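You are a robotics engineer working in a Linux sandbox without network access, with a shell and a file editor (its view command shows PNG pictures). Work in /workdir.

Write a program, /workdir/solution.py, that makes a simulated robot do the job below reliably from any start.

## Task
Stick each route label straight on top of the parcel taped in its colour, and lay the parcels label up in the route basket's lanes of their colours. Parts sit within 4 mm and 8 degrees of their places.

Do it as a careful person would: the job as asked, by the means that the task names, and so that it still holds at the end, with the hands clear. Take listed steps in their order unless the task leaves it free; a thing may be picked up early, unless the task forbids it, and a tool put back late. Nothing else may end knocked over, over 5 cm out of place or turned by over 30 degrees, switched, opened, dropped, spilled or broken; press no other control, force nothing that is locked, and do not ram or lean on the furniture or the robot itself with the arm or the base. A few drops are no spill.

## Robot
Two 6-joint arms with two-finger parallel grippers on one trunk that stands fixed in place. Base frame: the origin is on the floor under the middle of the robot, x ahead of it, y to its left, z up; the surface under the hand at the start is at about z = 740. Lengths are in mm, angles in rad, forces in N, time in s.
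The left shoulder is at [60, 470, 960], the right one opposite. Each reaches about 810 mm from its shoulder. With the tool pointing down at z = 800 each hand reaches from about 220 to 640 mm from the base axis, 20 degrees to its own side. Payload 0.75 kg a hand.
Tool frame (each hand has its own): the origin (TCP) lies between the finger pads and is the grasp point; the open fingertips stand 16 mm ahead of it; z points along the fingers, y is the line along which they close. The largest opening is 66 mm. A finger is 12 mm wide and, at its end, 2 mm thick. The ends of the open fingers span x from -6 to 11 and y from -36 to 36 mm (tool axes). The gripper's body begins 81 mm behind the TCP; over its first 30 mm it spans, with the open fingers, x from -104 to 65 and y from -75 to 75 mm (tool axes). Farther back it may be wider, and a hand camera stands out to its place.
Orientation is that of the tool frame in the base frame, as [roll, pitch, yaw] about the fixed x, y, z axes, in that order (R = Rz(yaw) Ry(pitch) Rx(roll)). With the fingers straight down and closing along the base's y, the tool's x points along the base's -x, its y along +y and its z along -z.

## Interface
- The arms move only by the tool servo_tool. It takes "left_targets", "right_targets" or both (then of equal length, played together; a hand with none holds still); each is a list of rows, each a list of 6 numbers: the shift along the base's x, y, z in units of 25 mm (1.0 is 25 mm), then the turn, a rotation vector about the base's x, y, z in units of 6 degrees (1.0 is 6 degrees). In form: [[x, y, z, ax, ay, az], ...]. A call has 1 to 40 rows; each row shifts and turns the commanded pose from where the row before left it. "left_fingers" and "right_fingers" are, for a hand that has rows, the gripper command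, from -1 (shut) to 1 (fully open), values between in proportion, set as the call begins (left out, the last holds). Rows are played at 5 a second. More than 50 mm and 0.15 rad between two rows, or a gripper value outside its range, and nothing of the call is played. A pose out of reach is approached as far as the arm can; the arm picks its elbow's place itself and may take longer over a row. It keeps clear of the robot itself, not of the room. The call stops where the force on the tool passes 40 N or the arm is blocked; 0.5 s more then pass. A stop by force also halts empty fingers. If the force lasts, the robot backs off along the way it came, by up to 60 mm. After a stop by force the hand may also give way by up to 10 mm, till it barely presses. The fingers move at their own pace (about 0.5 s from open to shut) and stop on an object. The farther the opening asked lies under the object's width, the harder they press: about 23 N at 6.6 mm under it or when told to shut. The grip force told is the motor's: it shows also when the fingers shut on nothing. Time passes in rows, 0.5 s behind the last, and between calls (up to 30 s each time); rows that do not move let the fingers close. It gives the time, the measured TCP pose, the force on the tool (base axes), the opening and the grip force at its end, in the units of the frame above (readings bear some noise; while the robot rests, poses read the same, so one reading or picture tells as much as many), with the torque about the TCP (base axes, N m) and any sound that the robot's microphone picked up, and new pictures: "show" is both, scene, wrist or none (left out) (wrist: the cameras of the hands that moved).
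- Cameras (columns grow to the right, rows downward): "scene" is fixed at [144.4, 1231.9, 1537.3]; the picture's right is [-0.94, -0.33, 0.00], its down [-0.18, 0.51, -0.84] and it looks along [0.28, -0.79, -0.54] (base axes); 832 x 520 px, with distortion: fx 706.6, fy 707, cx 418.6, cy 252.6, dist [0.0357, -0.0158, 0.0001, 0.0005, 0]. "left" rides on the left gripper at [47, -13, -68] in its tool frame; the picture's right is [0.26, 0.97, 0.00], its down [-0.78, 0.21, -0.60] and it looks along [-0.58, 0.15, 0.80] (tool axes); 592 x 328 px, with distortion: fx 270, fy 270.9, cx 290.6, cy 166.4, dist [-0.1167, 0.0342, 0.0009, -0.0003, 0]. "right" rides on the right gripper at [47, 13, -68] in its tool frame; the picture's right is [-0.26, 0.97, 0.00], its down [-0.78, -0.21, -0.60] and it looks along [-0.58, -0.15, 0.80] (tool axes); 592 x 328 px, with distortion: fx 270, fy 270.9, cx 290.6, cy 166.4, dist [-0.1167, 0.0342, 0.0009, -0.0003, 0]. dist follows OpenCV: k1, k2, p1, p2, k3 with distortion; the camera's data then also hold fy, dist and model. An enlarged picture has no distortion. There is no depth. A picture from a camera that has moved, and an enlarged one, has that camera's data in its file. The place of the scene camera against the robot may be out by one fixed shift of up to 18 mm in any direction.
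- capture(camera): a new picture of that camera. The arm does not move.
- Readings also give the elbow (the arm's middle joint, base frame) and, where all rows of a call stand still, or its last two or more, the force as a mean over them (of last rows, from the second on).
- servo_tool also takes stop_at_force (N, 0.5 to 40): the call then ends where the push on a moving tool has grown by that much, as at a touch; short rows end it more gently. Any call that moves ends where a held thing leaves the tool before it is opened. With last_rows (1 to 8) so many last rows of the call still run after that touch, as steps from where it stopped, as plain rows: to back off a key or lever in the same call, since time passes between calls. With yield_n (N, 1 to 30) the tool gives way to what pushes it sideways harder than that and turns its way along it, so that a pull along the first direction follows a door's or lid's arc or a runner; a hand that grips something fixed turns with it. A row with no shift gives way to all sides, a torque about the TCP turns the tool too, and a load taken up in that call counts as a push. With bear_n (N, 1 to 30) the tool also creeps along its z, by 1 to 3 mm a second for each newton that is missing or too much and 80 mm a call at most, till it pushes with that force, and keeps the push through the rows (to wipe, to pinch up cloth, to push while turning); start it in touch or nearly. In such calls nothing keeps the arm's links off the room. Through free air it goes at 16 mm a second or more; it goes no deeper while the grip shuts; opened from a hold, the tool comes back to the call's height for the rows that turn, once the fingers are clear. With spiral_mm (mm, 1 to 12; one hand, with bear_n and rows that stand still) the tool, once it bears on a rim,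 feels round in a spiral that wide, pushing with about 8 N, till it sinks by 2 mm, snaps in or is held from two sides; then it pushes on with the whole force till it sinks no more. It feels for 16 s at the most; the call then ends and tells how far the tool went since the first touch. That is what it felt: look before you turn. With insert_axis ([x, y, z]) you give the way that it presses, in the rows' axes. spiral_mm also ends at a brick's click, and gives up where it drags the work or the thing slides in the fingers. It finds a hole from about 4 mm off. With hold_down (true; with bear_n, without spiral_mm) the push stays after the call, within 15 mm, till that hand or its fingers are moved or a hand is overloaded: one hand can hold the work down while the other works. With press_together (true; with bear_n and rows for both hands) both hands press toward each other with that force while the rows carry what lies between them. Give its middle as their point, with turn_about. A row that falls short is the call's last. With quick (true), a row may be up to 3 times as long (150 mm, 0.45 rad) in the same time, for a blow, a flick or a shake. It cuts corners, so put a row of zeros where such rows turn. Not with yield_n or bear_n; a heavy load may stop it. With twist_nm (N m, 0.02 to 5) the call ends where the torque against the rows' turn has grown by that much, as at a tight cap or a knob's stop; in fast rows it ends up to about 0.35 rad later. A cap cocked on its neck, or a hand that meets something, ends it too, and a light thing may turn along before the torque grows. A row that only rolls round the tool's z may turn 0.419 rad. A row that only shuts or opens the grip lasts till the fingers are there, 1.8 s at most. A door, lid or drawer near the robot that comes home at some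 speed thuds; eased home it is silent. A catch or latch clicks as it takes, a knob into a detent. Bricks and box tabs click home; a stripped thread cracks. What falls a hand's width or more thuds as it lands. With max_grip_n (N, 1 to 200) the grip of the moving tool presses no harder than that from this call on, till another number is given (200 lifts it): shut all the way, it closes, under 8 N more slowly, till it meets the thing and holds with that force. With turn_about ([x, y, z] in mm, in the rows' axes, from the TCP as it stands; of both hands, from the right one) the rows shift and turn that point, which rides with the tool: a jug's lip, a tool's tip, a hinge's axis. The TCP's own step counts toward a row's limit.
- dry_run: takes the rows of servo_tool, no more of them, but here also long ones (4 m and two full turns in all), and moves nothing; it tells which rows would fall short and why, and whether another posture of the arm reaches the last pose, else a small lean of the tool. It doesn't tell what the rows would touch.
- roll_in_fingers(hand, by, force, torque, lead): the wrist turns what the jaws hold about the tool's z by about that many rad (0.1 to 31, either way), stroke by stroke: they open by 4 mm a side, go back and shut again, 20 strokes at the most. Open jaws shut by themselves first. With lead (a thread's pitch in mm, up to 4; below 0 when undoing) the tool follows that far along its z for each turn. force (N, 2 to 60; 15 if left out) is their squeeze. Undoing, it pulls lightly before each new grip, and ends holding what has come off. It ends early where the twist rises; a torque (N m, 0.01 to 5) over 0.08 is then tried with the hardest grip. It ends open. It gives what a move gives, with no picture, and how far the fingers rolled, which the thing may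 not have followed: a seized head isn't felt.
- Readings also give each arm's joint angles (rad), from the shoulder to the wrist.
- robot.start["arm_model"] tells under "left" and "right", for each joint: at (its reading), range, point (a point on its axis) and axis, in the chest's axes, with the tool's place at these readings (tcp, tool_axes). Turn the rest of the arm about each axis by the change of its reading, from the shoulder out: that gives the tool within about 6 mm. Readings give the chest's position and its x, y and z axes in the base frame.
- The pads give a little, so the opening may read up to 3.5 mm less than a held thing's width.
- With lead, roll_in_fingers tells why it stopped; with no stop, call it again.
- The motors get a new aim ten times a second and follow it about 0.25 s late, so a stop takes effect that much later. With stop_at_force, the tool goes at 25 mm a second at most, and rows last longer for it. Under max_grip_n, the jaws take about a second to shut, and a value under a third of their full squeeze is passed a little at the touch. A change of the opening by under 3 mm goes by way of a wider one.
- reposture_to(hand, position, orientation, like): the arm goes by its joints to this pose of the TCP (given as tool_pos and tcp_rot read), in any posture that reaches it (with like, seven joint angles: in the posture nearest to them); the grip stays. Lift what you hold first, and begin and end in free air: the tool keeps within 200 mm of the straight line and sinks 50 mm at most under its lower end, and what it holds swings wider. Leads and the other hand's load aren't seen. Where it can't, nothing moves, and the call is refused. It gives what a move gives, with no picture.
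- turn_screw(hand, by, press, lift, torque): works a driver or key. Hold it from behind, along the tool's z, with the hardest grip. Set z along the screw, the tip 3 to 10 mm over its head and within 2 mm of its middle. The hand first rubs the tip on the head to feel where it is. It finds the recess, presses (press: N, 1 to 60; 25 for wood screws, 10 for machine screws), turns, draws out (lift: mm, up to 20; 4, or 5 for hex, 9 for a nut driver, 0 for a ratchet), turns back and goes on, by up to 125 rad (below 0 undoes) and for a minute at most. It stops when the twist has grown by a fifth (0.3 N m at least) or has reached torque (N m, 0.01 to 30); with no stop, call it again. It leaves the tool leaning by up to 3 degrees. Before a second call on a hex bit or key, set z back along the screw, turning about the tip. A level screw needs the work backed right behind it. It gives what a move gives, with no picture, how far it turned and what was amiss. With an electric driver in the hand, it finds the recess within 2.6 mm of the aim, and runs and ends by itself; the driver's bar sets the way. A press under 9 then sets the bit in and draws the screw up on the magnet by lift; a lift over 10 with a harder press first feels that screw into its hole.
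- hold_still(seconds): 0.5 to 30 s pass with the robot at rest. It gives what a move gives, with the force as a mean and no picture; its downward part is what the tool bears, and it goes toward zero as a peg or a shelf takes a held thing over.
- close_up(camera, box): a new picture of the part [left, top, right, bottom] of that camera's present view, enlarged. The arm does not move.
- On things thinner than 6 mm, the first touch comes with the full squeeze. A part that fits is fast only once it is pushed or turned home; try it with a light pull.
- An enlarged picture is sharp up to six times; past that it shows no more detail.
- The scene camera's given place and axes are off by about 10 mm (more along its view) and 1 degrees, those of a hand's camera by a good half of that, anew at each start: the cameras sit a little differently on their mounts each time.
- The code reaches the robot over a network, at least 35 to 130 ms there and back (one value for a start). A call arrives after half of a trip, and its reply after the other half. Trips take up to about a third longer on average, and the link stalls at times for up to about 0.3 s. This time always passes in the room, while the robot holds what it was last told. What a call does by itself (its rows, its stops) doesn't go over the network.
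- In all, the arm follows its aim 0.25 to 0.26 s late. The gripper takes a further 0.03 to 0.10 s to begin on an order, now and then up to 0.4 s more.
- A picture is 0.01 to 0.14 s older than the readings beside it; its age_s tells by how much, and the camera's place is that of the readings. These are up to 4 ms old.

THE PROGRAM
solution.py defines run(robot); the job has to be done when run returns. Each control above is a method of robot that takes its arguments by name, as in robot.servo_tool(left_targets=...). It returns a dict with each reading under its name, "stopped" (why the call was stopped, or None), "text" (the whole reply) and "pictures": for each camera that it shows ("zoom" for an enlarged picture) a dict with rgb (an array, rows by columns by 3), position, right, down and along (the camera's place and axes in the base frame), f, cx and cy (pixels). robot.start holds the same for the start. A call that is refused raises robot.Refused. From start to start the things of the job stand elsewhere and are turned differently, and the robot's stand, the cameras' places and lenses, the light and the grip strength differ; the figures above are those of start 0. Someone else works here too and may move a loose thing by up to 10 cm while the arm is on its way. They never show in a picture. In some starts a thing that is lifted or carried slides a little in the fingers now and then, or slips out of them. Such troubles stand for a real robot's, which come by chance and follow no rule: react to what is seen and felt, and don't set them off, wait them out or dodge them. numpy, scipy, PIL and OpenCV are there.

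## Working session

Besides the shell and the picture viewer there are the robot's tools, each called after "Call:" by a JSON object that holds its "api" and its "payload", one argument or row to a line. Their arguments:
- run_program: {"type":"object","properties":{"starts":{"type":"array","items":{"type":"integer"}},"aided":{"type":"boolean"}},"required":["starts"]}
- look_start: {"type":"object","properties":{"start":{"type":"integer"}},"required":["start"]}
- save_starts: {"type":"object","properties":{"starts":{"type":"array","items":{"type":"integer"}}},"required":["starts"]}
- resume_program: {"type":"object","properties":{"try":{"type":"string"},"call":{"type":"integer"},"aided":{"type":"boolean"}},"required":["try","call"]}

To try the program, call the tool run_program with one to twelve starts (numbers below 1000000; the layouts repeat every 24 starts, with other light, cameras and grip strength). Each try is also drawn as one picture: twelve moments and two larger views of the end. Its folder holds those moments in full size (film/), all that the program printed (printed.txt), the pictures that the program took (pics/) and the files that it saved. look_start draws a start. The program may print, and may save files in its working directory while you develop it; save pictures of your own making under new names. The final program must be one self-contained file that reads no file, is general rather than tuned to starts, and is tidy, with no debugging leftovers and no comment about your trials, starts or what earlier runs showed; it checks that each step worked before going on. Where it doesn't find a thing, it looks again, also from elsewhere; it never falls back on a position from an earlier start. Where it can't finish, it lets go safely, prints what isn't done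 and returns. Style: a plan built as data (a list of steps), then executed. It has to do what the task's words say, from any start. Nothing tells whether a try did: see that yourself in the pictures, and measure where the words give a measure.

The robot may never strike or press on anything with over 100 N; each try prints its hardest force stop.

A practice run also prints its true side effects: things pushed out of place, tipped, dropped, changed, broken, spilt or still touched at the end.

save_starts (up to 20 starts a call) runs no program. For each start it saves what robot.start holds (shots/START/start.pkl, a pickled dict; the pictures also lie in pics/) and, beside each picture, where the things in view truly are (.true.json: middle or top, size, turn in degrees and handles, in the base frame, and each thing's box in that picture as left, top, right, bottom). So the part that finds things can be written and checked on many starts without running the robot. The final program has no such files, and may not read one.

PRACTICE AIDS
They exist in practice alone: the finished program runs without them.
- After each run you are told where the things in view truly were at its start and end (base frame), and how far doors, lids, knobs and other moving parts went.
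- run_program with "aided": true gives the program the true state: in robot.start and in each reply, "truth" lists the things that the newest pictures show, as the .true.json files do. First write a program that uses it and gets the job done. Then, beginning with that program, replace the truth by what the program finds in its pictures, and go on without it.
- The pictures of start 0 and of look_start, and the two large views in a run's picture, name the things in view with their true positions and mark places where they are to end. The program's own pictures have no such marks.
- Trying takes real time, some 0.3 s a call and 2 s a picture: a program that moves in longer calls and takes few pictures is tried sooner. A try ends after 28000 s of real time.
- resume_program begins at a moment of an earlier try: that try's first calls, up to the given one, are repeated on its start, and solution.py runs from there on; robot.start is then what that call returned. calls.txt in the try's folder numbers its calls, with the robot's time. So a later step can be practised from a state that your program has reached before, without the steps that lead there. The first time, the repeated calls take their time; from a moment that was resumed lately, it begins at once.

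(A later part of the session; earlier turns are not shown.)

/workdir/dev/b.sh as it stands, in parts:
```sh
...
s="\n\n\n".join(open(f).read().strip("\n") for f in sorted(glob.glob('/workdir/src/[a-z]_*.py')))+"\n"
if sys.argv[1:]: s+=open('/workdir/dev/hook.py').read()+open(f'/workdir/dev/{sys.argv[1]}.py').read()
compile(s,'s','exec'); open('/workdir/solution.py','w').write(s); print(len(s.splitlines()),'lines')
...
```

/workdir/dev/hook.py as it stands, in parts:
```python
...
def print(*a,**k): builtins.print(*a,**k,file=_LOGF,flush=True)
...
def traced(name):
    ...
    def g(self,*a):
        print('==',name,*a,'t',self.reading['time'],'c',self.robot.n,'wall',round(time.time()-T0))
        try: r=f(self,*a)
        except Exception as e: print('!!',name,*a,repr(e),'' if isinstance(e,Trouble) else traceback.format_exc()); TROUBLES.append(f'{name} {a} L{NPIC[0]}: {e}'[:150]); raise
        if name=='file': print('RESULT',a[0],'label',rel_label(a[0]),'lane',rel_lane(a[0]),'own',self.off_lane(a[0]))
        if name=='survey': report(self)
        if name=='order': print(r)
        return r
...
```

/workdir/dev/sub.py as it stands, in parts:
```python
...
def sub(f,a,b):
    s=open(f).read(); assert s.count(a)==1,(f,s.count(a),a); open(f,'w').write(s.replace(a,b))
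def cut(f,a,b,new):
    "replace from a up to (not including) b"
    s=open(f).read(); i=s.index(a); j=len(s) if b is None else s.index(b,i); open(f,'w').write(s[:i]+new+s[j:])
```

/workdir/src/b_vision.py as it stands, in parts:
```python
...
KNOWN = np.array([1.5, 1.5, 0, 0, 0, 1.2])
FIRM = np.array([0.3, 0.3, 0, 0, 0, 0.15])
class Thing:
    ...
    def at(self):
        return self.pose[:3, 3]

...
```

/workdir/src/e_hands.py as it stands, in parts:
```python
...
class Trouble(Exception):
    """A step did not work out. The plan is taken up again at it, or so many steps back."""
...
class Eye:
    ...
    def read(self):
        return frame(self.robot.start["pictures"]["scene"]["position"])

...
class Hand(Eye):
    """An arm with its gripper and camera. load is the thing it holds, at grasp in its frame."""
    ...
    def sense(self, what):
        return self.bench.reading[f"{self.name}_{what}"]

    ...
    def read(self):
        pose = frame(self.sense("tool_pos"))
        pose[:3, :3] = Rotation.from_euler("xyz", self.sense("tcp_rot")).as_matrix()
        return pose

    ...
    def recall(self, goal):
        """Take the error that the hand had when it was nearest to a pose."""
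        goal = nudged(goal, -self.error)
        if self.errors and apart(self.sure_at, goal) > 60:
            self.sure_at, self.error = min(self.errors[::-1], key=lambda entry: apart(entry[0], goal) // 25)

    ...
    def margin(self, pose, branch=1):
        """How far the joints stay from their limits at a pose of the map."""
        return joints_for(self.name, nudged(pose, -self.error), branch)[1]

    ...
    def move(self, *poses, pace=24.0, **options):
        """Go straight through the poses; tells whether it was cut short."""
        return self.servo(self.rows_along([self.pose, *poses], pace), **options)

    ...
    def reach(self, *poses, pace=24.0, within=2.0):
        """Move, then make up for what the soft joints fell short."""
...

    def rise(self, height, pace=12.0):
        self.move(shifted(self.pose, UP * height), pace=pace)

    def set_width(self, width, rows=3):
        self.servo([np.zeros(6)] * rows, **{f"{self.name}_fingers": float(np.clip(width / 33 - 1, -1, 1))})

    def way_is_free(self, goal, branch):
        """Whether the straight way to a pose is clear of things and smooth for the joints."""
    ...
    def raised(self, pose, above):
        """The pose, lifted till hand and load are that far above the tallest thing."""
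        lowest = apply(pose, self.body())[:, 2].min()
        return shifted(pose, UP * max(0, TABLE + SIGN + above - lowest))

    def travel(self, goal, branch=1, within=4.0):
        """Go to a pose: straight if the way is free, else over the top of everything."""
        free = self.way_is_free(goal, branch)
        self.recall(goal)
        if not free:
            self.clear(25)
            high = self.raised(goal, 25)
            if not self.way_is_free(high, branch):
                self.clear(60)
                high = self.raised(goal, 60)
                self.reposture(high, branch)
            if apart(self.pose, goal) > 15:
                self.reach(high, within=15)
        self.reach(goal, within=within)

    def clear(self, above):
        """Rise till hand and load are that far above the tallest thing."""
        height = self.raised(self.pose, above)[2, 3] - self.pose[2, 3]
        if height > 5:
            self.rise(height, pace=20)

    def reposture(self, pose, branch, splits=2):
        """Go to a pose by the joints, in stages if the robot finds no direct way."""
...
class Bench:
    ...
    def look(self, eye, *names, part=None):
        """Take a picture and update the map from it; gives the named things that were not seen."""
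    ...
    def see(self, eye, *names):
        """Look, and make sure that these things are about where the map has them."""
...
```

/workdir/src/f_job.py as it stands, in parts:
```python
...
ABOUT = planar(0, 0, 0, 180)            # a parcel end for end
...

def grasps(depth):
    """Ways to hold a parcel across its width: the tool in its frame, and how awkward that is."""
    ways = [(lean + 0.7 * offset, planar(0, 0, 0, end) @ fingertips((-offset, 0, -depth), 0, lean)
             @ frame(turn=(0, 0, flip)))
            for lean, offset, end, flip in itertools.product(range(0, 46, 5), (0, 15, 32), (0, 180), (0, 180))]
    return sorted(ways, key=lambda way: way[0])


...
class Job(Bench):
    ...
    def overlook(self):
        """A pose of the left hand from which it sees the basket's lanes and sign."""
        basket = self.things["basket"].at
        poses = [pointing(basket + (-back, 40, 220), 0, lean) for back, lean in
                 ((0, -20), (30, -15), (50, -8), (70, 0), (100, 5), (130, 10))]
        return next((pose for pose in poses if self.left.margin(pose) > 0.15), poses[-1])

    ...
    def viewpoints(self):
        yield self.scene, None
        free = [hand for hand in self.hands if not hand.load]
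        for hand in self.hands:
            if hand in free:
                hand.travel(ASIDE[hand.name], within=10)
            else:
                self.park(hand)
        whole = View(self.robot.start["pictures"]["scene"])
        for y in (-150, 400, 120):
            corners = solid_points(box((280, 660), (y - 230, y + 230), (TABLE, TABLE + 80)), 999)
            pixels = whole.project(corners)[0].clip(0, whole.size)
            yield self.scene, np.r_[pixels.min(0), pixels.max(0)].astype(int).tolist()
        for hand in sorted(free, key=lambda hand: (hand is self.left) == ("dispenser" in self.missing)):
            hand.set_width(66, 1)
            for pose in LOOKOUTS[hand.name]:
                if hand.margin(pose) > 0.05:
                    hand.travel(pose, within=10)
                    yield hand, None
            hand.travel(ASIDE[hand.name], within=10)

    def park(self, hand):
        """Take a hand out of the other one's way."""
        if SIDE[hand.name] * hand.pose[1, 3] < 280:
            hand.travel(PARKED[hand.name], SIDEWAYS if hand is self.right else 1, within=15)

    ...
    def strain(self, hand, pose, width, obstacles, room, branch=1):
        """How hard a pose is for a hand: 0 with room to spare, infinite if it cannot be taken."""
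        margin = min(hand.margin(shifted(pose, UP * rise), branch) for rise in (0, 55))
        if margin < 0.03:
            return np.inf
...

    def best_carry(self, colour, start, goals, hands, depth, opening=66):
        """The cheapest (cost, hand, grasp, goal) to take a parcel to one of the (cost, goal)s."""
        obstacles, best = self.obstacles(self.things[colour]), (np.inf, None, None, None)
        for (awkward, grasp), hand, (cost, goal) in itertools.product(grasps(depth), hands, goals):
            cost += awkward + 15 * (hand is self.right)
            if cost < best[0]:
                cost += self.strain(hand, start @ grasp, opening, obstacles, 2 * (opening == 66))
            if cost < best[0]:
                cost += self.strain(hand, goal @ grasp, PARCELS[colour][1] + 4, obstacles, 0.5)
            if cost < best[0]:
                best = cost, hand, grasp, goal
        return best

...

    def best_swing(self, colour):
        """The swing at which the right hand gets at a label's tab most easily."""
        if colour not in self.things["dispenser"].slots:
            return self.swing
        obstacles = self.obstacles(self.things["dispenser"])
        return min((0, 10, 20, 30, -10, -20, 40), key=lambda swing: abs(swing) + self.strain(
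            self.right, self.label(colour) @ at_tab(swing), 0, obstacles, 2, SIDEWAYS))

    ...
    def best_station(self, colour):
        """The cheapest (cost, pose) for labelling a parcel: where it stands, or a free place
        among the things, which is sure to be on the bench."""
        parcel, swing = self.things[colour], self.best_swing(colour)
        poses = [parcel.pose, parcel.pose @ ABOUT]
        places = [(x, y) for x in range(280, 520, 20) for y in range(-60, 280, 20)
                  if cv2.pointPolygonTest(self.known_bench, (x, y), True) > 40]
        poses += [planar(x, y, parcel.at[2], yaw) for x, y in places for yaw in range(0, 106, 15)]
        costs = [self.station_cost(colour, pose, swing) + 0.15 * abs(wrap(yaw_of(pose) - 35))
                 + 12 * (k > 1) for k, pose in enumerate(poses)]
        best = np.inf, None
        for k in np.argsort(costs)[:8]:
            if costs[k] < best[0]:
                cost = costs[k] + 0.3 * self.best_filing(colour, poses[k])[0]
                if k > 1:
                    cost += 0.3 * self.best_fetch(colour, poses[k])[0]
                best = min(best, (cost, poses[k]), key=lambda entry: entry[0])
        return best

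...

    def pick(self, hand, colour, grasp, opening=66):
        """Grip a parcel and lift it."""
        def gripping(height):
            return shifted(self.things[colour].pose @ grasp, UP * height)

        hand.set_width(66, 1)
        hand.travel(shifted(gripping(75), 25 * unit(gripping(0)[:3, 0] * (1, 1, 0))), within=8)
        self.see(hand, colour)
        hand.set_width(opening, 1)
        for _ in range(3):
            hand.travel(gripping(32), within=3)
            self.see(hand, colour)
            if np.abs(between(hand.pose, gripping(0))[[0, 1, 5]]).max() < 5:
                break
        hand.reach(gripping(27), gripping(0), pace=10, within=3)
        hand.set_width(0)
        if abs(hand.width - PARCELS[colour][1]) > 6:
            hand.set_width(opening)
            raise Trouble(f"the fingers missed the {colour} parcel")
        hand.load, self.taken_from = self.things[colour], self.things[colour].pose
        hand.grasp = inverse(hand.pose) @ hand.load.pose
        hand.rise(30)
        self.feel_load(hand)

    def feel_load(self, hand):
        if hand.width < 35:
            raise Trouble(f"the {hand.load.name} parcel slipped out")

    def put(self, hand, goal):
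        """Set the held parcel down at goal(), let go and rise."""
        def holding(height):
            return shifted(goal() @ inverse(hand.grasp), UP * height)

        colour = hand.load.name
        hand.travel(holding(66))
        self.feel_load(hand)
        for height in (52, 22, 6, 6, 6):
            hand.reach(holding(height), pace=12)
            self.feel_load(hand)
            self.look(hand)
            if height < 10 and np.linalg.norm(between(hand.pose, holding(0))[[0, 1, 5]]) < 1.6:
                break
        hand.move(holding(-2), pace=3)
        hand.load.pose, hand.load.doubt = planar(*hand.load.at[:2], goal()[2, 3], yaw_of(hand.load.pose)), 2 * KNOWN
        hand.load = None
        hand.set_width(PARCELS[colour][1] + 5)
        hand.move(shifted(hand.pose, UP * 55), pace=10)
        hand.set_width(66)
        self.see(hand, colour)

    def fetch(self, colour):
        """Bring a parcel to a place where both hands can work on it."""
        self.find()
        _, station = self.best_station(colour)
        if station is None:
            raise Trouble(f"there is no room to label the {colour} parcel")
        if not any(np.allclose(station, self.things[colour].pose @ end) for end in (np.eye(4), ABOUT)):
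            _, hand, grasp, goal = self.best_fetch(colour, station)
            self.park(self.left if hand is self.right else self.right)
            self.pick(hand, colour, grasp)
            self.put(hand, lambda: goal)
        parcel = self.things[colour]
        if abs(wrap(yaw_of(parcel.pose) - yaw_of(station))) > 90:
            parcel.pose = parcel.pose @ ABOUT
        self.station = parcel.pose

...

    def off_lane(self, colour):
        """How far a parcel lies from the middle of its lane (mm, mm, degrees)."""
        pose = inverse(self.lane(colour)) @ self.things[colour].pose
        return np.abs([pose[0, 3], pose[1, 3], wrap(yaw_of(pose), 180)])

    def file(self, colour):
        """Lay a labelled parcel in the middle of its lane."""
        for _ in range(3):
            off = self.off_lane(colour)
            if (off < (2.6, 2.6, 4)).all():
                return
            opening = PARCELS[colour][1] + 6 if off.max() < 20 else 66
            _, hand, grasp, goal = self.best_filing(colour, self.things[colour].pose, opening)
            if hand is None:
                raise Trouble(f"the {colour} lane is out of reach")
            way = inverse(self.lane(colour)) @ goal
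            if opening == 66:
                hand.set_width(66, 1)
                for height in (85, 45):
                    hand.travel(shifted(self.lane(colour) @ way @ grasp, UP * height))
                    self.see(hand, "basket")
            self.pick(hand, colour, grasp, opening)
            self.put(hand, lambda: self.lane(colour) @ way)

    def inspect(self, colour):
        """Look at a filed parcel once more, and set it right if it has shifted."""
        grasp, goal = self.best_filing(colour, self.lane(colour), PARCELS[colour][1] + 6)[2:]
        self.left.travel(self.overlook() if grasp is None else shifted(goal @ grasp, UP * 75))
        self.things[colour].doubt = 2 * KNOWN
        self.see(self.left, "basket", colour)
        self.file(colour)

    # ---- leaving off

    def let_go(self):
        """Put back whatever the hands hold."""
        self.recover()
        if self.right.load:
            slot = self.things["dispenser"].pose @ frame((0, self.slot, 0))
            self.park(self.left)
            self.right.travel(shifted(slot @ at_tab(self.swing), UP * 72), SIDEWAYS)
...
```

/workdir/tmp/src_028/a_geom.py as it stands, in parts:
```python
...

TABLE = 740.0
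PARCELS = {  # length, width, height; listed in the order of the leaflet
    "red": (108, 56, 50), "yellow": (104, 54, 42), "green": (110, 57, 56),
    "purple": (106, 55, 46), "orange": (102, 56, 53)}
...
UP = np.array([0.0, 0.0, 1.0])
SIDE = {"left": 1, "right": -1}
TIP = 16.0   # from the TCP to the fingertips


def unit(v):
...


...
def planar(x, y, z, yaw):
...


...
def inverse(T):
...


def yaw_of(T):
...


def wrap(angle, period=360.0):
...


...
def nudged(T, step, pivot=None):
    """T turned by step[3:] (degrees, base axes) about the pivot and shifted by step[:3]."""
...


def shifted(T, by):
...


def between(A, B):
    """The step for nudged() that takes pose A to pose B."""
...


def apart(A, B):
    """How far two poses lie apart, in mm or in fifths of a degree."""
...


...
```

```bash
cd /workdir && grep -E 'PUT|==|short|!!' runs/031_start5/log.txt | sed 's/  */ /g;s/\[ /[/g' | cut -c1-150 | head -75
```

```text
== survey t 0.0 c 0 wall 0
== file yellow t 19.2 c 10 wall 23
 PUT 52 hand [1.1 0.8 53.2 0. -0.4 -0.2] F [1.9, 0.6, 1.6] w 53.2 true 
 PUT 52 hand [-2.1 1.1 54.2 0.2 0.3 -0.9] F [1.9, 0.6, 1.6] w 53.2 true [-0.9 1.1 59. 179. ] [614.0, 370.0, 820.0]
 PUT 22 hand [-0.7 -1.2 21. 0.2 0.3 0.1] F [-1.1, 0.3, 1.3] w 53.2 true 
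 PUT 22 hand [-0.3 -0.8 20.5 0.3 0.3 0.5] F [-1.1, 0.3, 1.3] w 53.2 true [0.2 -0.9 26. -179. ] [615.0, 368.0, 787.0]
 PUT 6 hand [0. 0.1 7.1 0.3 0. -0.2] F [-12.2, 2.7, 0.6] w 53.2 true 
 PUT 6 hand [-0.3 0.3 7.3 -0. 0.4 -0. ] F [-12.2, 2.7, 0.6] w 53.2 true [0.1 0.1 12. -180. ] [615.0, 369.0, 773.0]
 PUT 4 hand [0.3 0.4 3.6 -0.1 -0.2 -0.1] F [3.5, -1.1, 1.3] w 53.2 true 
 PUT -2 hand [0.7 1.1 -0.5 0.1 -0.2 -0.1] F [-6.7, 2.1, 2.9] w 53.2 true 
 PUT -2 hand [0.7 1. -0.8 0.2 -0.6 0.1] F [-6.7, 2.1, 2.9] w 53.2 true [1.1 0.2 4. -180. ] [616.0, 369.0, 765.0]
 PUT open hand [2.4 -0. -0.2 -0. 0.4 -0.1] F [-4.1, 1.6, 0.6] w 58.9 true [2.1 1.2 4. -180. ] [617.0, 370.0, 765.0]
 PUT up10 hand [0.7 -0.4 7.6 -0. 1. 0. ] F [-0.4, 0.7, -4.3] w 58.9 true [2.1 1.2 4. -180. ] [617.0, 370.0, 765.0]
 PUT up55 hand [1.4 -3.5 55.3 -0.2 -1. -0.4] F [0.6, -0.5, -4.5] w 58.9 true [2.1 1.2 4. -180. ] [617.0, 370.0, 765.0]
 PUT own [1.2 1. 0. 0. 0. 0. ]
== file purple t 58.4 c 49 wall 69
 PUT 52 hand [-0.3 0.4 52.4 0. -0.1 -0.3] F [-7.1, 4.5, 0.5] w 54.1 true 
 PUT 52 hand [-0.6 2. 53.1 0.3 -0.8 -0.6] F [-7.1, 4.5, 0.5] w 54.1 true [0.8 1.9 58. -1. ] [608.0, 223.0, 821.0]
 PUT 22 hand [-0.7 -0.9 22.1 -0.2 -0.1 0.2] F [-8.7, 5.0, -0.1] w 54.1 true 
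 PUT 22 hand [0.1 -0.8 21.4 0. 0.3 0.4] F [-8.7, 5.0, -0.1] w 54.1 true [-0.1 -1.1 26. -0. ] [607.0, 220.0, 789.0]
 PUT 6 hand [-0.7 -0.4 6.1 0.1 0.2 0.2] F [0.5, -1.6, 1.9] w 54.1 true 
 PUT 6 hand [-0.7 0.2 6.4 0.5 0.2 0.3] F [0.5, -1.6, 1.9] w 54.1 true [-0.1 -0.1 11. -0. ] [607.0, 221.0, 774.0]
 PUT 4 hand [1.4 0.2 2.5 -0. -0.3 -0. ] F [13.1, -7.0, -4.5] w 54.1 true 
 PUT -2 hand [0.3 1.4 0.1 0. -0.1 0.2] F [2.4, -1.0, 0.7] w 54.1 true 
 PUT -2 hand [-0.9 1.6 0.2 0.6 -0.6 0.4] F [2.4, -1.0, 0.7] w 54.1 true [0.8 0.9 5. -0. ] [608.0, 222.0, 768.0]
 PUT 4 hand [0.4 -0.3 3.9 -0.3 0.1 -0.2] F [8.4, -4.3, -3.2] w 54.1 true 
 PUT -2 hand [0.1 2. -0.9 0.3 -0.4 -0.3] F [4.2, -2.3, 3.1] w 54.1 true 
 PUT -2 hand [0.6 2.4 0.1 0.8 -0.5 -0.3] F [4.2, -2.3, 3.1] w 54.1 true [1.8 2. 4. -0. ] [609.0, 223.0, 767.0]
 PUT 4 hand [-1.9 0.1 1.8 -0. 0.4 0.1] F [11.8, -6.9, -5.1] w 54.1 true 
 PUT -2 hand [1.9 0.2 1.6 -0.2 -0.4 0.1] F [-9.7, 5.7, 1.4] w 54.1 true 
 PUT -2 hand [1.7 0.1 1.1 -0.9 0. 0. ] F [-9.7, 5.7, 1.4] w 54.1 true [3.9 -0.9 6. -0. ] [611.0, 220.0, 769.0]
 PUT open hand [1.5 -0.3 1.6 -0.5 -0.3 0.1] F [-10.2, 5.5, 2.1] w 60.1 true [2.9 -0.9 4. -0. ] [610.0, 220.0, 767.0]
 PUT up10 hand [0.7 -0.6 10.2 -0.6 -0.1 -0. ] F [-1.0, -0.7, -4.4] w 60.1 true [2.9 -0.9 4. -0. ] [610.0, 220.0, 767.0]
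 PUT up55 hand [2.6 -1.7 55.5 -1.3 0.5 -0.4] F [-0.5, -0.1, -4.7] w 60.1 true [2.9 -0.9 4. -0. ] [610.0, 220.0, 767.0]
 PUT own [2.5 -0.1 0. 0. 0. 0.4]
== file red t 110.7 c 106 wall 142
 PUT 52 hand [-0.6 -0.7 51.9 0. -0. -0.4] F [3.1, 0.1, 1.7] w 55.4 true 
 PUT 52 hand [-0.7 1.4 51.6 -0.2 0.7 -0.1] F [3.1, 0.1, 1.7] w 55.4 true [-0.8 1.2 57. -0. ] [618.0, 444.0, 822.0]
 PUT 22 hand [-0.1 1.8 21.6 -0. 0.3 0.4] F [1.6, 0.8, 1.3] w 55.4 true 
 PUT 22 hand [3.3 1.6 22. -0.3 0.6 0.4] F [1.6, 0.8, 1.3] w 55.4 true [-0.8 1.2 27. 1. ] [618.0, 444.0, 792.0]
 PUT 6 hand [0.4 -0.3 4.9 0.2 -0. 0. ] F [13.3, 0.3, -3.7] w 55.4 true 
 PUT 6 hand [-4.7 0.2 4.7 0.8 -0.5 0.2] F [13.3, 0.3, -3.7] w 55.4 true [-2.7 -0.9 10. 1. ] [616.0, 442.0, 775.0]
 PUT 4 hand [-0.8 2.3 3.1 0.2 0.4 -0.1] F [2.1, 0.2, -3.1] w 55.4 true 
 PUT -2 hand [1.9 -1.3 -0.3 -0.2 -0.6 0. ] F [1.2, 1.0, 0.7] w 55.4 true 
 PUT -2 hand [1.9 -1.3 0.2 0.3 -0.7 0. ] F [1.2, 1.0, 0.7] w 55.4 true [4.4 -2.6 5. -0. ] [623.0, 440.0, 770.0]
 PUT 4 hand [-0.4 -0. 2. -0.2 0. 0.1] F [15.9, -2.2, -5.6] w 55.4 true 
 PUT -2 hand [-1.3 0.2 1.1 -0.2 0.2 0.1] F [-1.0, 0.4, 0.6] w 55.4 true 
 PUT -2 hand [-0.8 0.1 0.8 -0.2 0.1 0.1] F [-1.0, 0.4, 0.6] w 55.4 true [0.3 -0.8 6. -0. ] [619.0, 442.0, 771.0]
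 PUT open hand [-1.3 0.5 -0.1 0.6 0.4 0.9] F [3.4, -0.7, 1.2] w 61.3 true [0.3 -0.8 4. -0. ] [619.0, 442.0, 769.0]
 PUT up10 hand [-1.5 -0.2 10.7 0.4 0.3 0.7] F [-0.7, 0.8, -3.0] w 61.3 true [0.3 -0.8 4. -0. ] [619.0, 442.0, 769.0]
 PUT up55 hand [0.5 1.4 54. 0.2 0.2 0. ] F [-0.6, -0.2, -3.6] w 61.3 true [0.3 -0.8 4. -0. ] [619.0, 442.0, 769.0]
 PUT own [-0.6 -0.1 0. 0. 0. 0.4]
== file orange t 155.9 c 151 wall 204
 PUT 52 hand [1.3 0.6 51.6 -0. -0.1 -0.2] F [9.9, -7.3, -2.0] w 55.4 true 
 PUT 52 hand [2.1 4.6 50.5 1. -0.5 -0.6] F [9.9, -7.3, -2.0] w 55.4 true [3.5 5. 57.5 179. ] [607.0, 152.0, 824.0]
 PUT 22 hand [1.5 -0.5 22.3 0.1 -0.6 -0.3] F [-5.8, 3.8, -0.8] w 55.4 true 
 PUT 22 hand [1.7 -0.7 23.6 0.3 -1.2 -0.1] F [-5.8, 3.8, -0.8] w 55.4 true [2.8 -0.1 29.5 -180. ] [606.0, 147.0, 796.0]
 PUT 6 hand [-0.2 0.9 5. -0.1 -0.1 -0.1] F [1.2, -1.7, 1.8] w 55.4 true 
 PUT 6 hand [0.3 1.1 5.4 -1.1 0.1 0.1] F [1.2, -1.7, 1.8] w 55.4 true [0.7 0.8 10.5 -180. ] [604.0, 148.0, 777.0]
 PUT 4 hand [-0.4 -0.5 3.1 0.2 -0.2 -0. ] F [10.1, -7.1, -5.0] w 55.4 true 
 PUT -2 hand [-1.1 -1.5 -0.5 -0.6 0. -0.2] F [-2.6, 1.7, 2.7] w 55.4 true 
 PUT -2 hand [-0.8 -1.5 -0.1 -1.2 0. -0.3] F [-2.6, 1.7, 2.7] w 55.4 true [-1.2 -1.3 5.5 -180. ] [602.0, 146.0, 772.0]
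 PUT 4 hand [-0.8 -3.1 4.1 -0.6 -0.2 -0.2] F [10.0, -9.1, -5.6] w 55.4 true 
 PUT -2 hand [0.9 1.4 2.7 -0.1 -0.2 0.1] F [-3.3, 2.8, 0.6] w 55.4 true 
 PUT -2 hand [0.1 1.6 1.6 0.2 -0. 0.2] F [-3.3, 2.8, 0.6] w 55.4 true [0.7 1.8 7.5 -180. ] [604.0, 149.0, 774.0]
 PUT 4 hand [0.6 -0.1 3.5 0.2 -0.2 -0.5] F [-1.9, 0.1, -5.7] w 55.4 true 
 PUT -2 hand [1. 0.4 0.7 0. -0.2 -0. ] F [-6.6, 6.6, 1.1] w 55.4 true 
 PUT -2 hand [1.1 0.6 1.1 0.1 -0.2 0. ] F [-6.6, 6.6, 1.1] w 55.4 true [1.7 0.9 6.5 -180. ] [605.0, 148.0, 773.0]
 PUT open hand [2.2 0.8 2.9 -0.2 -0. 0.4] F [-4.6, 3.9, 1.7] w 61.3 true [0.7 0.8 3.5 -180. ] [604.0, 148.0, 770.0]
 PUT up10 hand [0.7 1. 10.9 -0.1 0.6 0.3] F [-0.5, -0.4, -3.7] w 61.3 true [0.7 0.8 3.5 -180. ] [604.0, 148.0, 770.0]
 PUT up55 hand [1.9 -3. 56.2 -0.4 0.2 0.1] F [-0.2, 0.7, -4.2] w 61.3 true [0.7 0.8 3.5 -180. ] [604.0, 148.0, 770.0]
 PUT own [0.6 0.3 0. 0. 0. 0.3]
== file green t 210.6 c 210 wall 273
!! file green Trouble("a place is out of the left hand's reach") 
== recover t 213.6 c 213 wall 274
```

```bash
cd /workdir && for s in 8 4; do grep -E 'PUT (4|-2|open|up|own)|== file|short|!!' runs/031_start$s/log.txt | grep -v 'true  $' | sed 's/  */ /g;s/\[ /[/g;s/ F .*true/ true/' | cut -c1-110 ; done | head -70
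```

```text
== file yellow t 20.9 c 11 wall 22
 PUT -2 hand [-0.7 -1.1 -0.6 0.3 0.2 0. ] true [0.6 -0.7 4. 0. ] [578.0, 274.0, 765.0]
 PUT open hand [0.8 -0.7 -0.3 -0. 1.1 -0.2] true [0.6 -0.7 4. 0. ] [578.0, 274.0, 765.0]
 PUT up10 hand [1.3 -1. 9.2 0.1 1.2 -0.2] true [0.6 -0.7 4. 0. ] [578.0, 274.0, 765.0]
 PUT up55 hand [-0.6 -1.4 54.3 0.2 0.1 -0.1] true [0.6 -0.7 4. 0. ] [578.0, 274.0, 765.0]
 PUT own [-0.8 -1.2 0. 0. 0. 0.1]
== file purple t 63.6 c 49 wall 72
 PUT -2 hand [1.9 0.8 0.9 1.1 -1.5 0.1] true [3.3 2. 6. 180. ] [568.0, 129.0, 769.0]
 PUT -2 hand [2.2 2.5 0.1 -0.5 -0.5 0.3] true [2.2 2.9 5. 180. ] [567.0, 130.0, 768.0]
 PUT -2 hand [-0.9 -1.7 -0.9 -0.6 0.1 0. ] true [0.6 -1.2 4. 180. ] [565.0, 126.0, 767.0]
 PUT open hand [-2.6 -0.7 -3.8 0.2 -0.8 -0. ] true [0.6 -1.2 4. 180. ] [565.0, 126.0, 767.0]
 PUT up10 hand [-2.2 -2. 5.3 -0. -0.2 0.4] true [0.6 -1.2 4. 180. ] [565.0, 126.0, 767.0]
 PUT up55 hand [0.1 0.1 50.3 0.1 0.2 -0.1] true [0.6 -1.2 4. 180. ] [565.0, 126.0, 767.0]
 PUT own [0.5 -2. 0. 0. 0. 0. ]
== file red t 122.9 c 107 wall 152
 PUT -2 hand [-1.3 -1.1 -0.6 -0.4 -0.2 -0.1] true [0.2 -1.4 5. 0. ] [584.0, 347.0, 770.0]
 PUT -2 hand [-1.3 0.8 0. -0.1 0.2 0.1] true [0.1 0.6 5. 0. ] [584.0, 349.0, 770.0]
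 PUT -2 hand [1.1 -0.9 0.3 -0.2 -0.4 -0.1] true [3.2 -1.2 5. 0. ] [587.0, 347.0, 770.0]
 PUT open hand [0.4 -2.6 1.4 -0.3 -0.3 0.7] true [3.2 -1.2 4. 0. ] [587.0, 347.0, 769.0]
 PUT up10 hand [-1. -2. 10.4 -0.2 0.2 0.5] true [3.2 -1.2 4. 0. ] [587.0, 347.0, 769.0]
 PUT up55 hand [0.5 -2.5 55.8 -0.4 0.1 0.2] true [3.2 -1.2 4. 0. ] [587.0, 347.0, 769.0]
 PUT own [1.6 -1.5 0. 0. 0. 0.2]
== file orange t 175.0 c 160 wall 226
 PUT -2 hand [-0.6 1.8 1.2 0.3 0.1 -0.2] true [-1.2 1.3 5.5 179. ] [557.0, 55.0, 772.0]
 PUT -2 hand [-0.8 -1.5 0.6 -0.7 -0.3 -0.2] true [-1. -1.7 5.5 180. ] [557.0, 52.0, 772.0]
 PUT -2 hand [0.3 -0.5 1.5 -0.3 -0.3 -0.3] true [0.9 -0.5 5.5 179. ] [559.0, 53.0, 772.0]
 PUT open hand [0.6 -0.6 2. -0.3 0.3 -0.5] true [-0.1 -0.6 3.5 180. ] [558.0, 53.0, 770.0]
 PUT up10 hand [1.7 -1.9 12.1 -0.6 0.3 -0.6] true [-0.1 -0.6 3.5 180. ] [558.0, 53.0, 770.0]
 PUT up55 hand [-0.2 -0.6 54.3 -0.1 -0.1 -0.2] true [-0.1 -0.6 3.5 180. ] [558.0, 53.0, 770.0]
 PUT own [-0.2 -0.9 0. 0. 0. -0.3]
== file green t 237.3 c 226 wall 297
 PUT -2 hand [0.5 -1.1 0.7 -0.2 -0.3 -0.1] true [-1. -0.1 5. 180. ] [570.0, 201.0, 773.0]
 PUT open hand [1.2 -2.7 0.8 -0.5 -0.4 -0.1] true [0. -0. 4. 180.] [571.0, 201.0, 772.0]
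 PUT up10 hand [-0.8 -1.8 10.1 -0.6 -0.3 0.4] true [0. -0. 4. 180.] [571.0, 201.0, 772.0]
 PUT up55 hand [3.3 -2.6 54.3 -0.4 0. -0.4] true [0. -0. 4. 180.] [571.0, 201.0, 772.0]
 PUT own [-2. -0.1 0. 0. 0. 0.2]
== file yellow t 19.2 c 10 wall 20
 PUT -2 hand [0.3 1. 0.2 -0.1 -0.5 -0.1] true [-0.7 -1.3 5. 179. ] [536.0, 228.0, 766.0]
 PUT open hand [0.9 1.1 1.5 0.4 0.6 -0.1] true [-0.4 -2.2 4. 179. ] [536.0, 229.0, 765.0]
 PUT up10 hand [2.5 0. 11.4 0.7 0.6 -0. ] true [-0.4 -2.2 4. 179. ] [536.0, 229.0, 765.0]
 PUT up55 hand [-0.1 -0.5 54.3 -0.1 -0.1 -0.5] true [-0.4 -2.2 4. 179. ] [536.0, 229.0, 765.0]
 PUT own [0.8 1.2 0. 0. 0. -0.1]
== file purple t 60.6 c 49 wall 68
 PUT -2 hand [-0.1 0.3 -0.7 -0.3 0.3 0. ] true [0.1 0. 4. -0. ] [583.0, 367.0, 767.0]
 PUT open hand [0.6 1.3 -0.7 -0.1 0.9 0.2] true [0.1 0. 4. -0. ] [583.0, 367.0, 767.0]
 PUT up10 hand [2.5 0.7 8.4 -0.3 1.1 0.3] true [0.1 0. 4. -0. ] [583.0, 367.0, 767.0]
 PUT up55 hand [-0.1 0.6 52.9 -0.2 0.2 0.1] true [0.1 0. 4. -0. ] [583.0, 367.0, 767.0]
 PUT own [-0.1 0.2 0. 0. 0. -0. ]
== file red t 106.0 c 90 wall 129
 PUT -2 hand [1. -1.2 1. -0. -0.1 0.3] true [-1.5 0.6 6. -0. ] [512.0, 156.0, 771.0]
 PUT -2 hand [-0.6 -0.4 -0.7 0.2 -0. -0.1] true [0.8 0.3 5. -0. ] [510.0, 157.0, 770.0]
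 PUT open hand [0.2 -1.4 0.6 0.1 -0.6 0.3] true [0.8 0.3 4. -0. ] [510.0, 157.0, 769.0]
 PUT up10 hand [0.9 -3.3 9.4 0.1 -0.5 0.2] true [0.8 0.3 4. -0. ] [510.0, 157.0, 769.0]
 PUT up55 hand [-1.2 -3.6 56.1 -0.2 -0.5 -0.5] true [0.8 0.3 4. -0. ] [510.0, 157.0, 769.0]
 PUT own [-0.4 -0.5 0. 0. 0. -0. ]
== file orange t 146.2 c 133 wall 181
 PUT -2 hand [-0.6 0.5 -0.7 0.4 -0. -0. ] true [-0.8 -0.3 4.5 180. ] [608.0, 437.0, 771.0]
 PUT open hand [-3.4 0.8 -1.3 0.7 -0.8 -0.3] true [-0.8 -0.3 3.5 180. ] [608.0, 437.0, 770.0]
 PUT up10 hand [-2.9 0.9 8.3 0.6 -0.6 -0. ] true [-0.8 -0.3 3.5 180. ] [608.0, 437.0, 770.0]
 PUT up55 hand [0. 0.2 53.7 0.7 -0.5 -0.7] true [-0.8 -0.3 3.5 180. ] [608.0, 437.0, 770.0]
 PUT own [-1.5 1.1 0. 0. 0. 0.3]
```

```bash
cd /workdir && cat > /tmp/ed.py <<'E'
import sys; sys.path.insert(0,'/workdir/dev')
from sub import *
sub('e_hands.py','''    def rise(self''','''    def settle(self, goal, within):
        """Hop sideways till the tool is over or under a pose. Each hop ends on the way down,
        so that the joints' friction is the same each time."""
        for _ in range(3):
            miss = between(self.pose, goal) * (1, 1, 0, 0, 0, 1)
            if np.linalg.norm(miss) < within:
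                return
            there = nudged(self.pose, miss)
            self.move(shifted(there, UP * 12), there, pace=5)

    def rise(self''')
cut('e_hands.py','    def travel(','    def clear(','''    def drawn_in(self, pose, branch):
        """The pose, drawn toward the shoulder as far as it lies out of reach."""
        inward = unit(((60, 470 * SIDE[self.name], 0) - pose[:3, 3]) * (1, 1, 0))
        poses = (shifted(pose, inward * way) for way in range(0, 121, 5))
        return next((nearer for nearer in poses if self.margin(nearer, branch) > 0.02), pose)

    def travel(self, goal, branch=1, within=4.0):
        """Go to a pose: straight if the way is free, else over the top of everything."""
        free = self.way_is_free(self.drawn_in(goal, branch), branch)
        self.recall(goal)
        high, higher, goal = (self.drawn_in(pose, branch)
                              for pose in (self.raised(goal, 25), self.raised(goal, 60), goal))
        if not free:
            self.clear(25)
            if not self.way_is_free(high, branch):
                self.clear(60)
                self.reposture(higher, branch)
            if apart(high, goal) > 15:
                self.reach(high, within=15)
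        self.reach(goal, within=within)

''')
cut('f_job.py','    def best_carry(','    def best_swing(','''    def best_carry(self, colour, start, goals, hands, grips):
        """The cheapest way to take a parcel to one of the (cost, goal)s, with the first of the
        (depth, opening)s that has room."""
        obstacles, best = self.obstacles(self.things[colour]), Carry(np.inf, None, None, None, None)
        for rank, (depth, opening) in enumerate(grips):
            for (awkward, grasp), hand, (cost, goal) in itertools.product(grasps(depth), hands, goals):
                cost += awkward + 15 * (hand is self.right) + 20 * rank
                if cost < best.cost:
                    cost += self.strain(hand, start @ grasp, opening, obstacles, 2 * (opening == OPEN))
                if cost < best.cost:
                    cost += self.strain(hand, goal @ grasp, PARCELS[colour][1] + 4, obstacles, 0.5)
                if cost < best.cost:
                    best = Carry(cost, hand, grasp, opening, goal)
            if best.hand:
                break
        return best

    def best_fetch(self, colour, goal):
        return self.best_carry(colour, self.things[colour].pose, [(0, goal), (0, goal @ ABOUT)],
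                               [hand for hand in self.hands if not hand.load], self.grips(colour, 22))

    def best_filing(self, colour, start):
        lane = self.lane(colour)
        return self.best_carry(colour, start, [(0, lane), (25, lane @ ABOUT)], [self.left], self.grips(colour, 17))

    @staticmethod
    def grips(colour, deepest):
        """Depths and openings of the fingers at a parcel, for less and less room beside it."""
        narrow = PARCELS[colour][1] + 6
        return (deepest, OPEN), (12, OPEN), (14, narrow), (9, narrow)

''')
sub('f_job.py','self.best_filing(colour, poses[k])[0]','self.best_filing(colour, poses[k]).cost')
sub('f_job.py','self.best_fetch(colour, poses[k])[0]','self.best_fetch(colour, poses[k]).cost')
sub('f_job.py','''def grasps(depth):''','''Carry = collections.namedtuple("Carry", "cost hand grasp opening goal")


@functools.lru_cache(maxsize=None)
def grasps(depth):''')
sub('a_geom.py','''TIP = 16.0   # from the TCP to the fingertips
''','''TIP = 16.0   # from the TCP to the fingertips
OPEN = 66    # the fingers' largest opening
''')
cut('f_job.py','    def pick(','    def feel_load(','''    def pick(self, colour, carry):
        """Grip a parcel and lift it."""
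        def gripping(height):
            return shifted(self.things[colour].pose @ carry.grasp, UP * height)

        hand, self.things[colour].doubt = carry.hand, KNOWN
        hand.set_width(OPEN, 1)
        hand.travel(shifted(gripping(75), 25 * unit(gripping(0)[:3, 0] * (1, 1, 0))), within=8)
        self.see(hand, colour)
        hand.set_width(carry.opening, 1)
        for _ in range(3):
            hand.travel(gripping(32), within=3)
            self.see(hand, colour)
            if np.abs(between(hand.pose, gripping(0))[[0, 1, 5]]).max() < 5:
                break
        hand.settle(gripping(0), (carry.opening - PARCELS[colour][1]) / 5)
        hand.reach(gripping(0), pace=8, within=3.5)
        hand.set_width(0)
        if abs(hand.width - PARCELS[colour][1]) > 6:
            hand.set_width(carry.opening)
            raise Trouble(f"the fingers missed the {colour} parcel")
        hand.load, self.taken_from = self.things[colour], self.things[colour].pose
        hand.grasp = inverse(hand.pose) @ hand.load.pose
        hand.rise(30)
        self.feel_load(hand)

''')
cut('f_job.py','    def put(','    def fetch(','''    def put(self, hand, goal, within=4.0):
        """Set the held parcel down at goal(), let go and rise."""
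        def holding(height):
            return shifted(goal() @ inverse(hand.grasp), UP * height)

        colour = hand.load.name
        hand.travel(holding(66))
        self.feel_load(hand)
        for height in (52, 24, 10):
            hand.reach(holding(height), pace=12, within=3)
            self.feel_load(hand)
            self.look(hand)
        hand.settle(holding(0), 2.5)
        hand.move(holding(-3.5), pace=3)
        self.look(hand)
        hand.settle(holding(0), within)
        self.feel_load(hand)
        hand.load.pose = planar(*hand.load.at[:2], goal()[2, 3], yaw_of(hand.load.pose))
        hand.load.doubt, hand.load = 2 * KNOWN, None
        hand.set_width(PARCELS[colour][1] + 5)
        hand.rise(55, pace=10)
        hand.set_width(OPEN)
        self.see(hand, colour)

''')
sub('f_job.py','''            _, hand, grasp, goal = self.best_fetch(colour, station)
            self.park(self.left if hand is self.right else self.right)
            self.pick(hand, colour, grasp)
            self.put(hand, lambda: goal)
''','''            carry = self.best_fetch(colour, station)
            self.park(self.left if carry.hand is self.right else self.right)
            self.pick(colour, carry)
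            self.put(carry.hand, lambda: carry.goal)
''')
cut('f_job.py','    def off_lane(','    # ---- leaving off','''    def off_lane(self, colour):
        return misfit(inverse(self.lane(colour)) @ self.things[colour].pose)

    def file(self, colour, slacks=(2.6, 2.6, 3.2, TOLERANCE)):
        """Lay a labelled parcel in the middle of its lane. Each further go allows more slack."""
        for go, slack in enumerate(slacks, 1):
            if self.off_lane(colour) < slack:
                break
            carry = self.best_filing(colour, self.things[colour].pose)
            if carry.hand is None or go == len(slacks):
                if self.off_lane(colour) < TOLERANCE:
                    break
                raise Trouble(f"the {colour} parcel cannot be brought to the middle of its lane")
            way = inverse(self.lane(colour)) @ carry.goal
            if self.off_lane(colour) > 20:
                carry.hand.set_width(OPEN, 1)
                for height in (85, 45):
                    carry.hand.travel(shifted(self.lane(colour) @ way @ carry.grasp, UP * height))
                    self.see(carry.hand, "basket")
            self.pick(colour, carry)
            self.put(carry.hand, lambda: self.lane(colour) @ way, within=1.1)
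        self.things[colour].doubt = FIRM

    def inspect(self, colour):
        """Look at a filed parcel once more, and set it right if it has shifted."""
        carry = self.best_filing(colour, self.lane(colour))
        self.left.travel(shifted(carry.goal @ carry.grasp, UP * 70) if carry.hand else self.overlook())
        self.things[colour].doubt = 2 * KNOWN
        self.see(self.left, colour)
        self.file(colour, (3.3, 3.3, TOLERANCE))

''')
sub('f_job.py','''Carry = collections''','''def misfit(pose):
    """How far a pose is from the origin, either way round: in mm, or in twos of degrees."""
    return max(np.hypot(pose[0, 3], pose[1, 3]), abs(wrap(yaw_of(pose), 180)) / 2)


Carry = collections''')
sub('a_geom.py','''TABLE = 740.0
''','''TABLE = 740.0
TOLERANCE = 4.0
''')
for f in ('f_job.py',):
    s=open(f).read().replace('set_width(66','set_width(OPEN'); open(f,'w').write(s)
E
python3 /tmp/ed.py && python3 - <<'E'
s=open('/workdir/dev/hook.py').read()
s=s.replace("'own',self.off_lane(a[0]))","'own',between(self.lane(a[0]),self.things[a[0]].pose)[:2]@self.lane(a[0])[:2,:2])")
s+='''_settle=Hand.settle
def settle_(self,g,w):
    a=between(g,self.pose); n=self.robot.n; _settle(self,g,w); print('      settle',w,a[[0,1,2,5]],'->',between(g,self.pose)[[0,1,2,5]],self.robot.n-n,'F',self.sense('wrist_force'))
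Hand.settle=settle_
'''
open('/workdir/dev/hook.py','w').write(s)
E
dev/b.sh x5
```

```text
1791 lines
```

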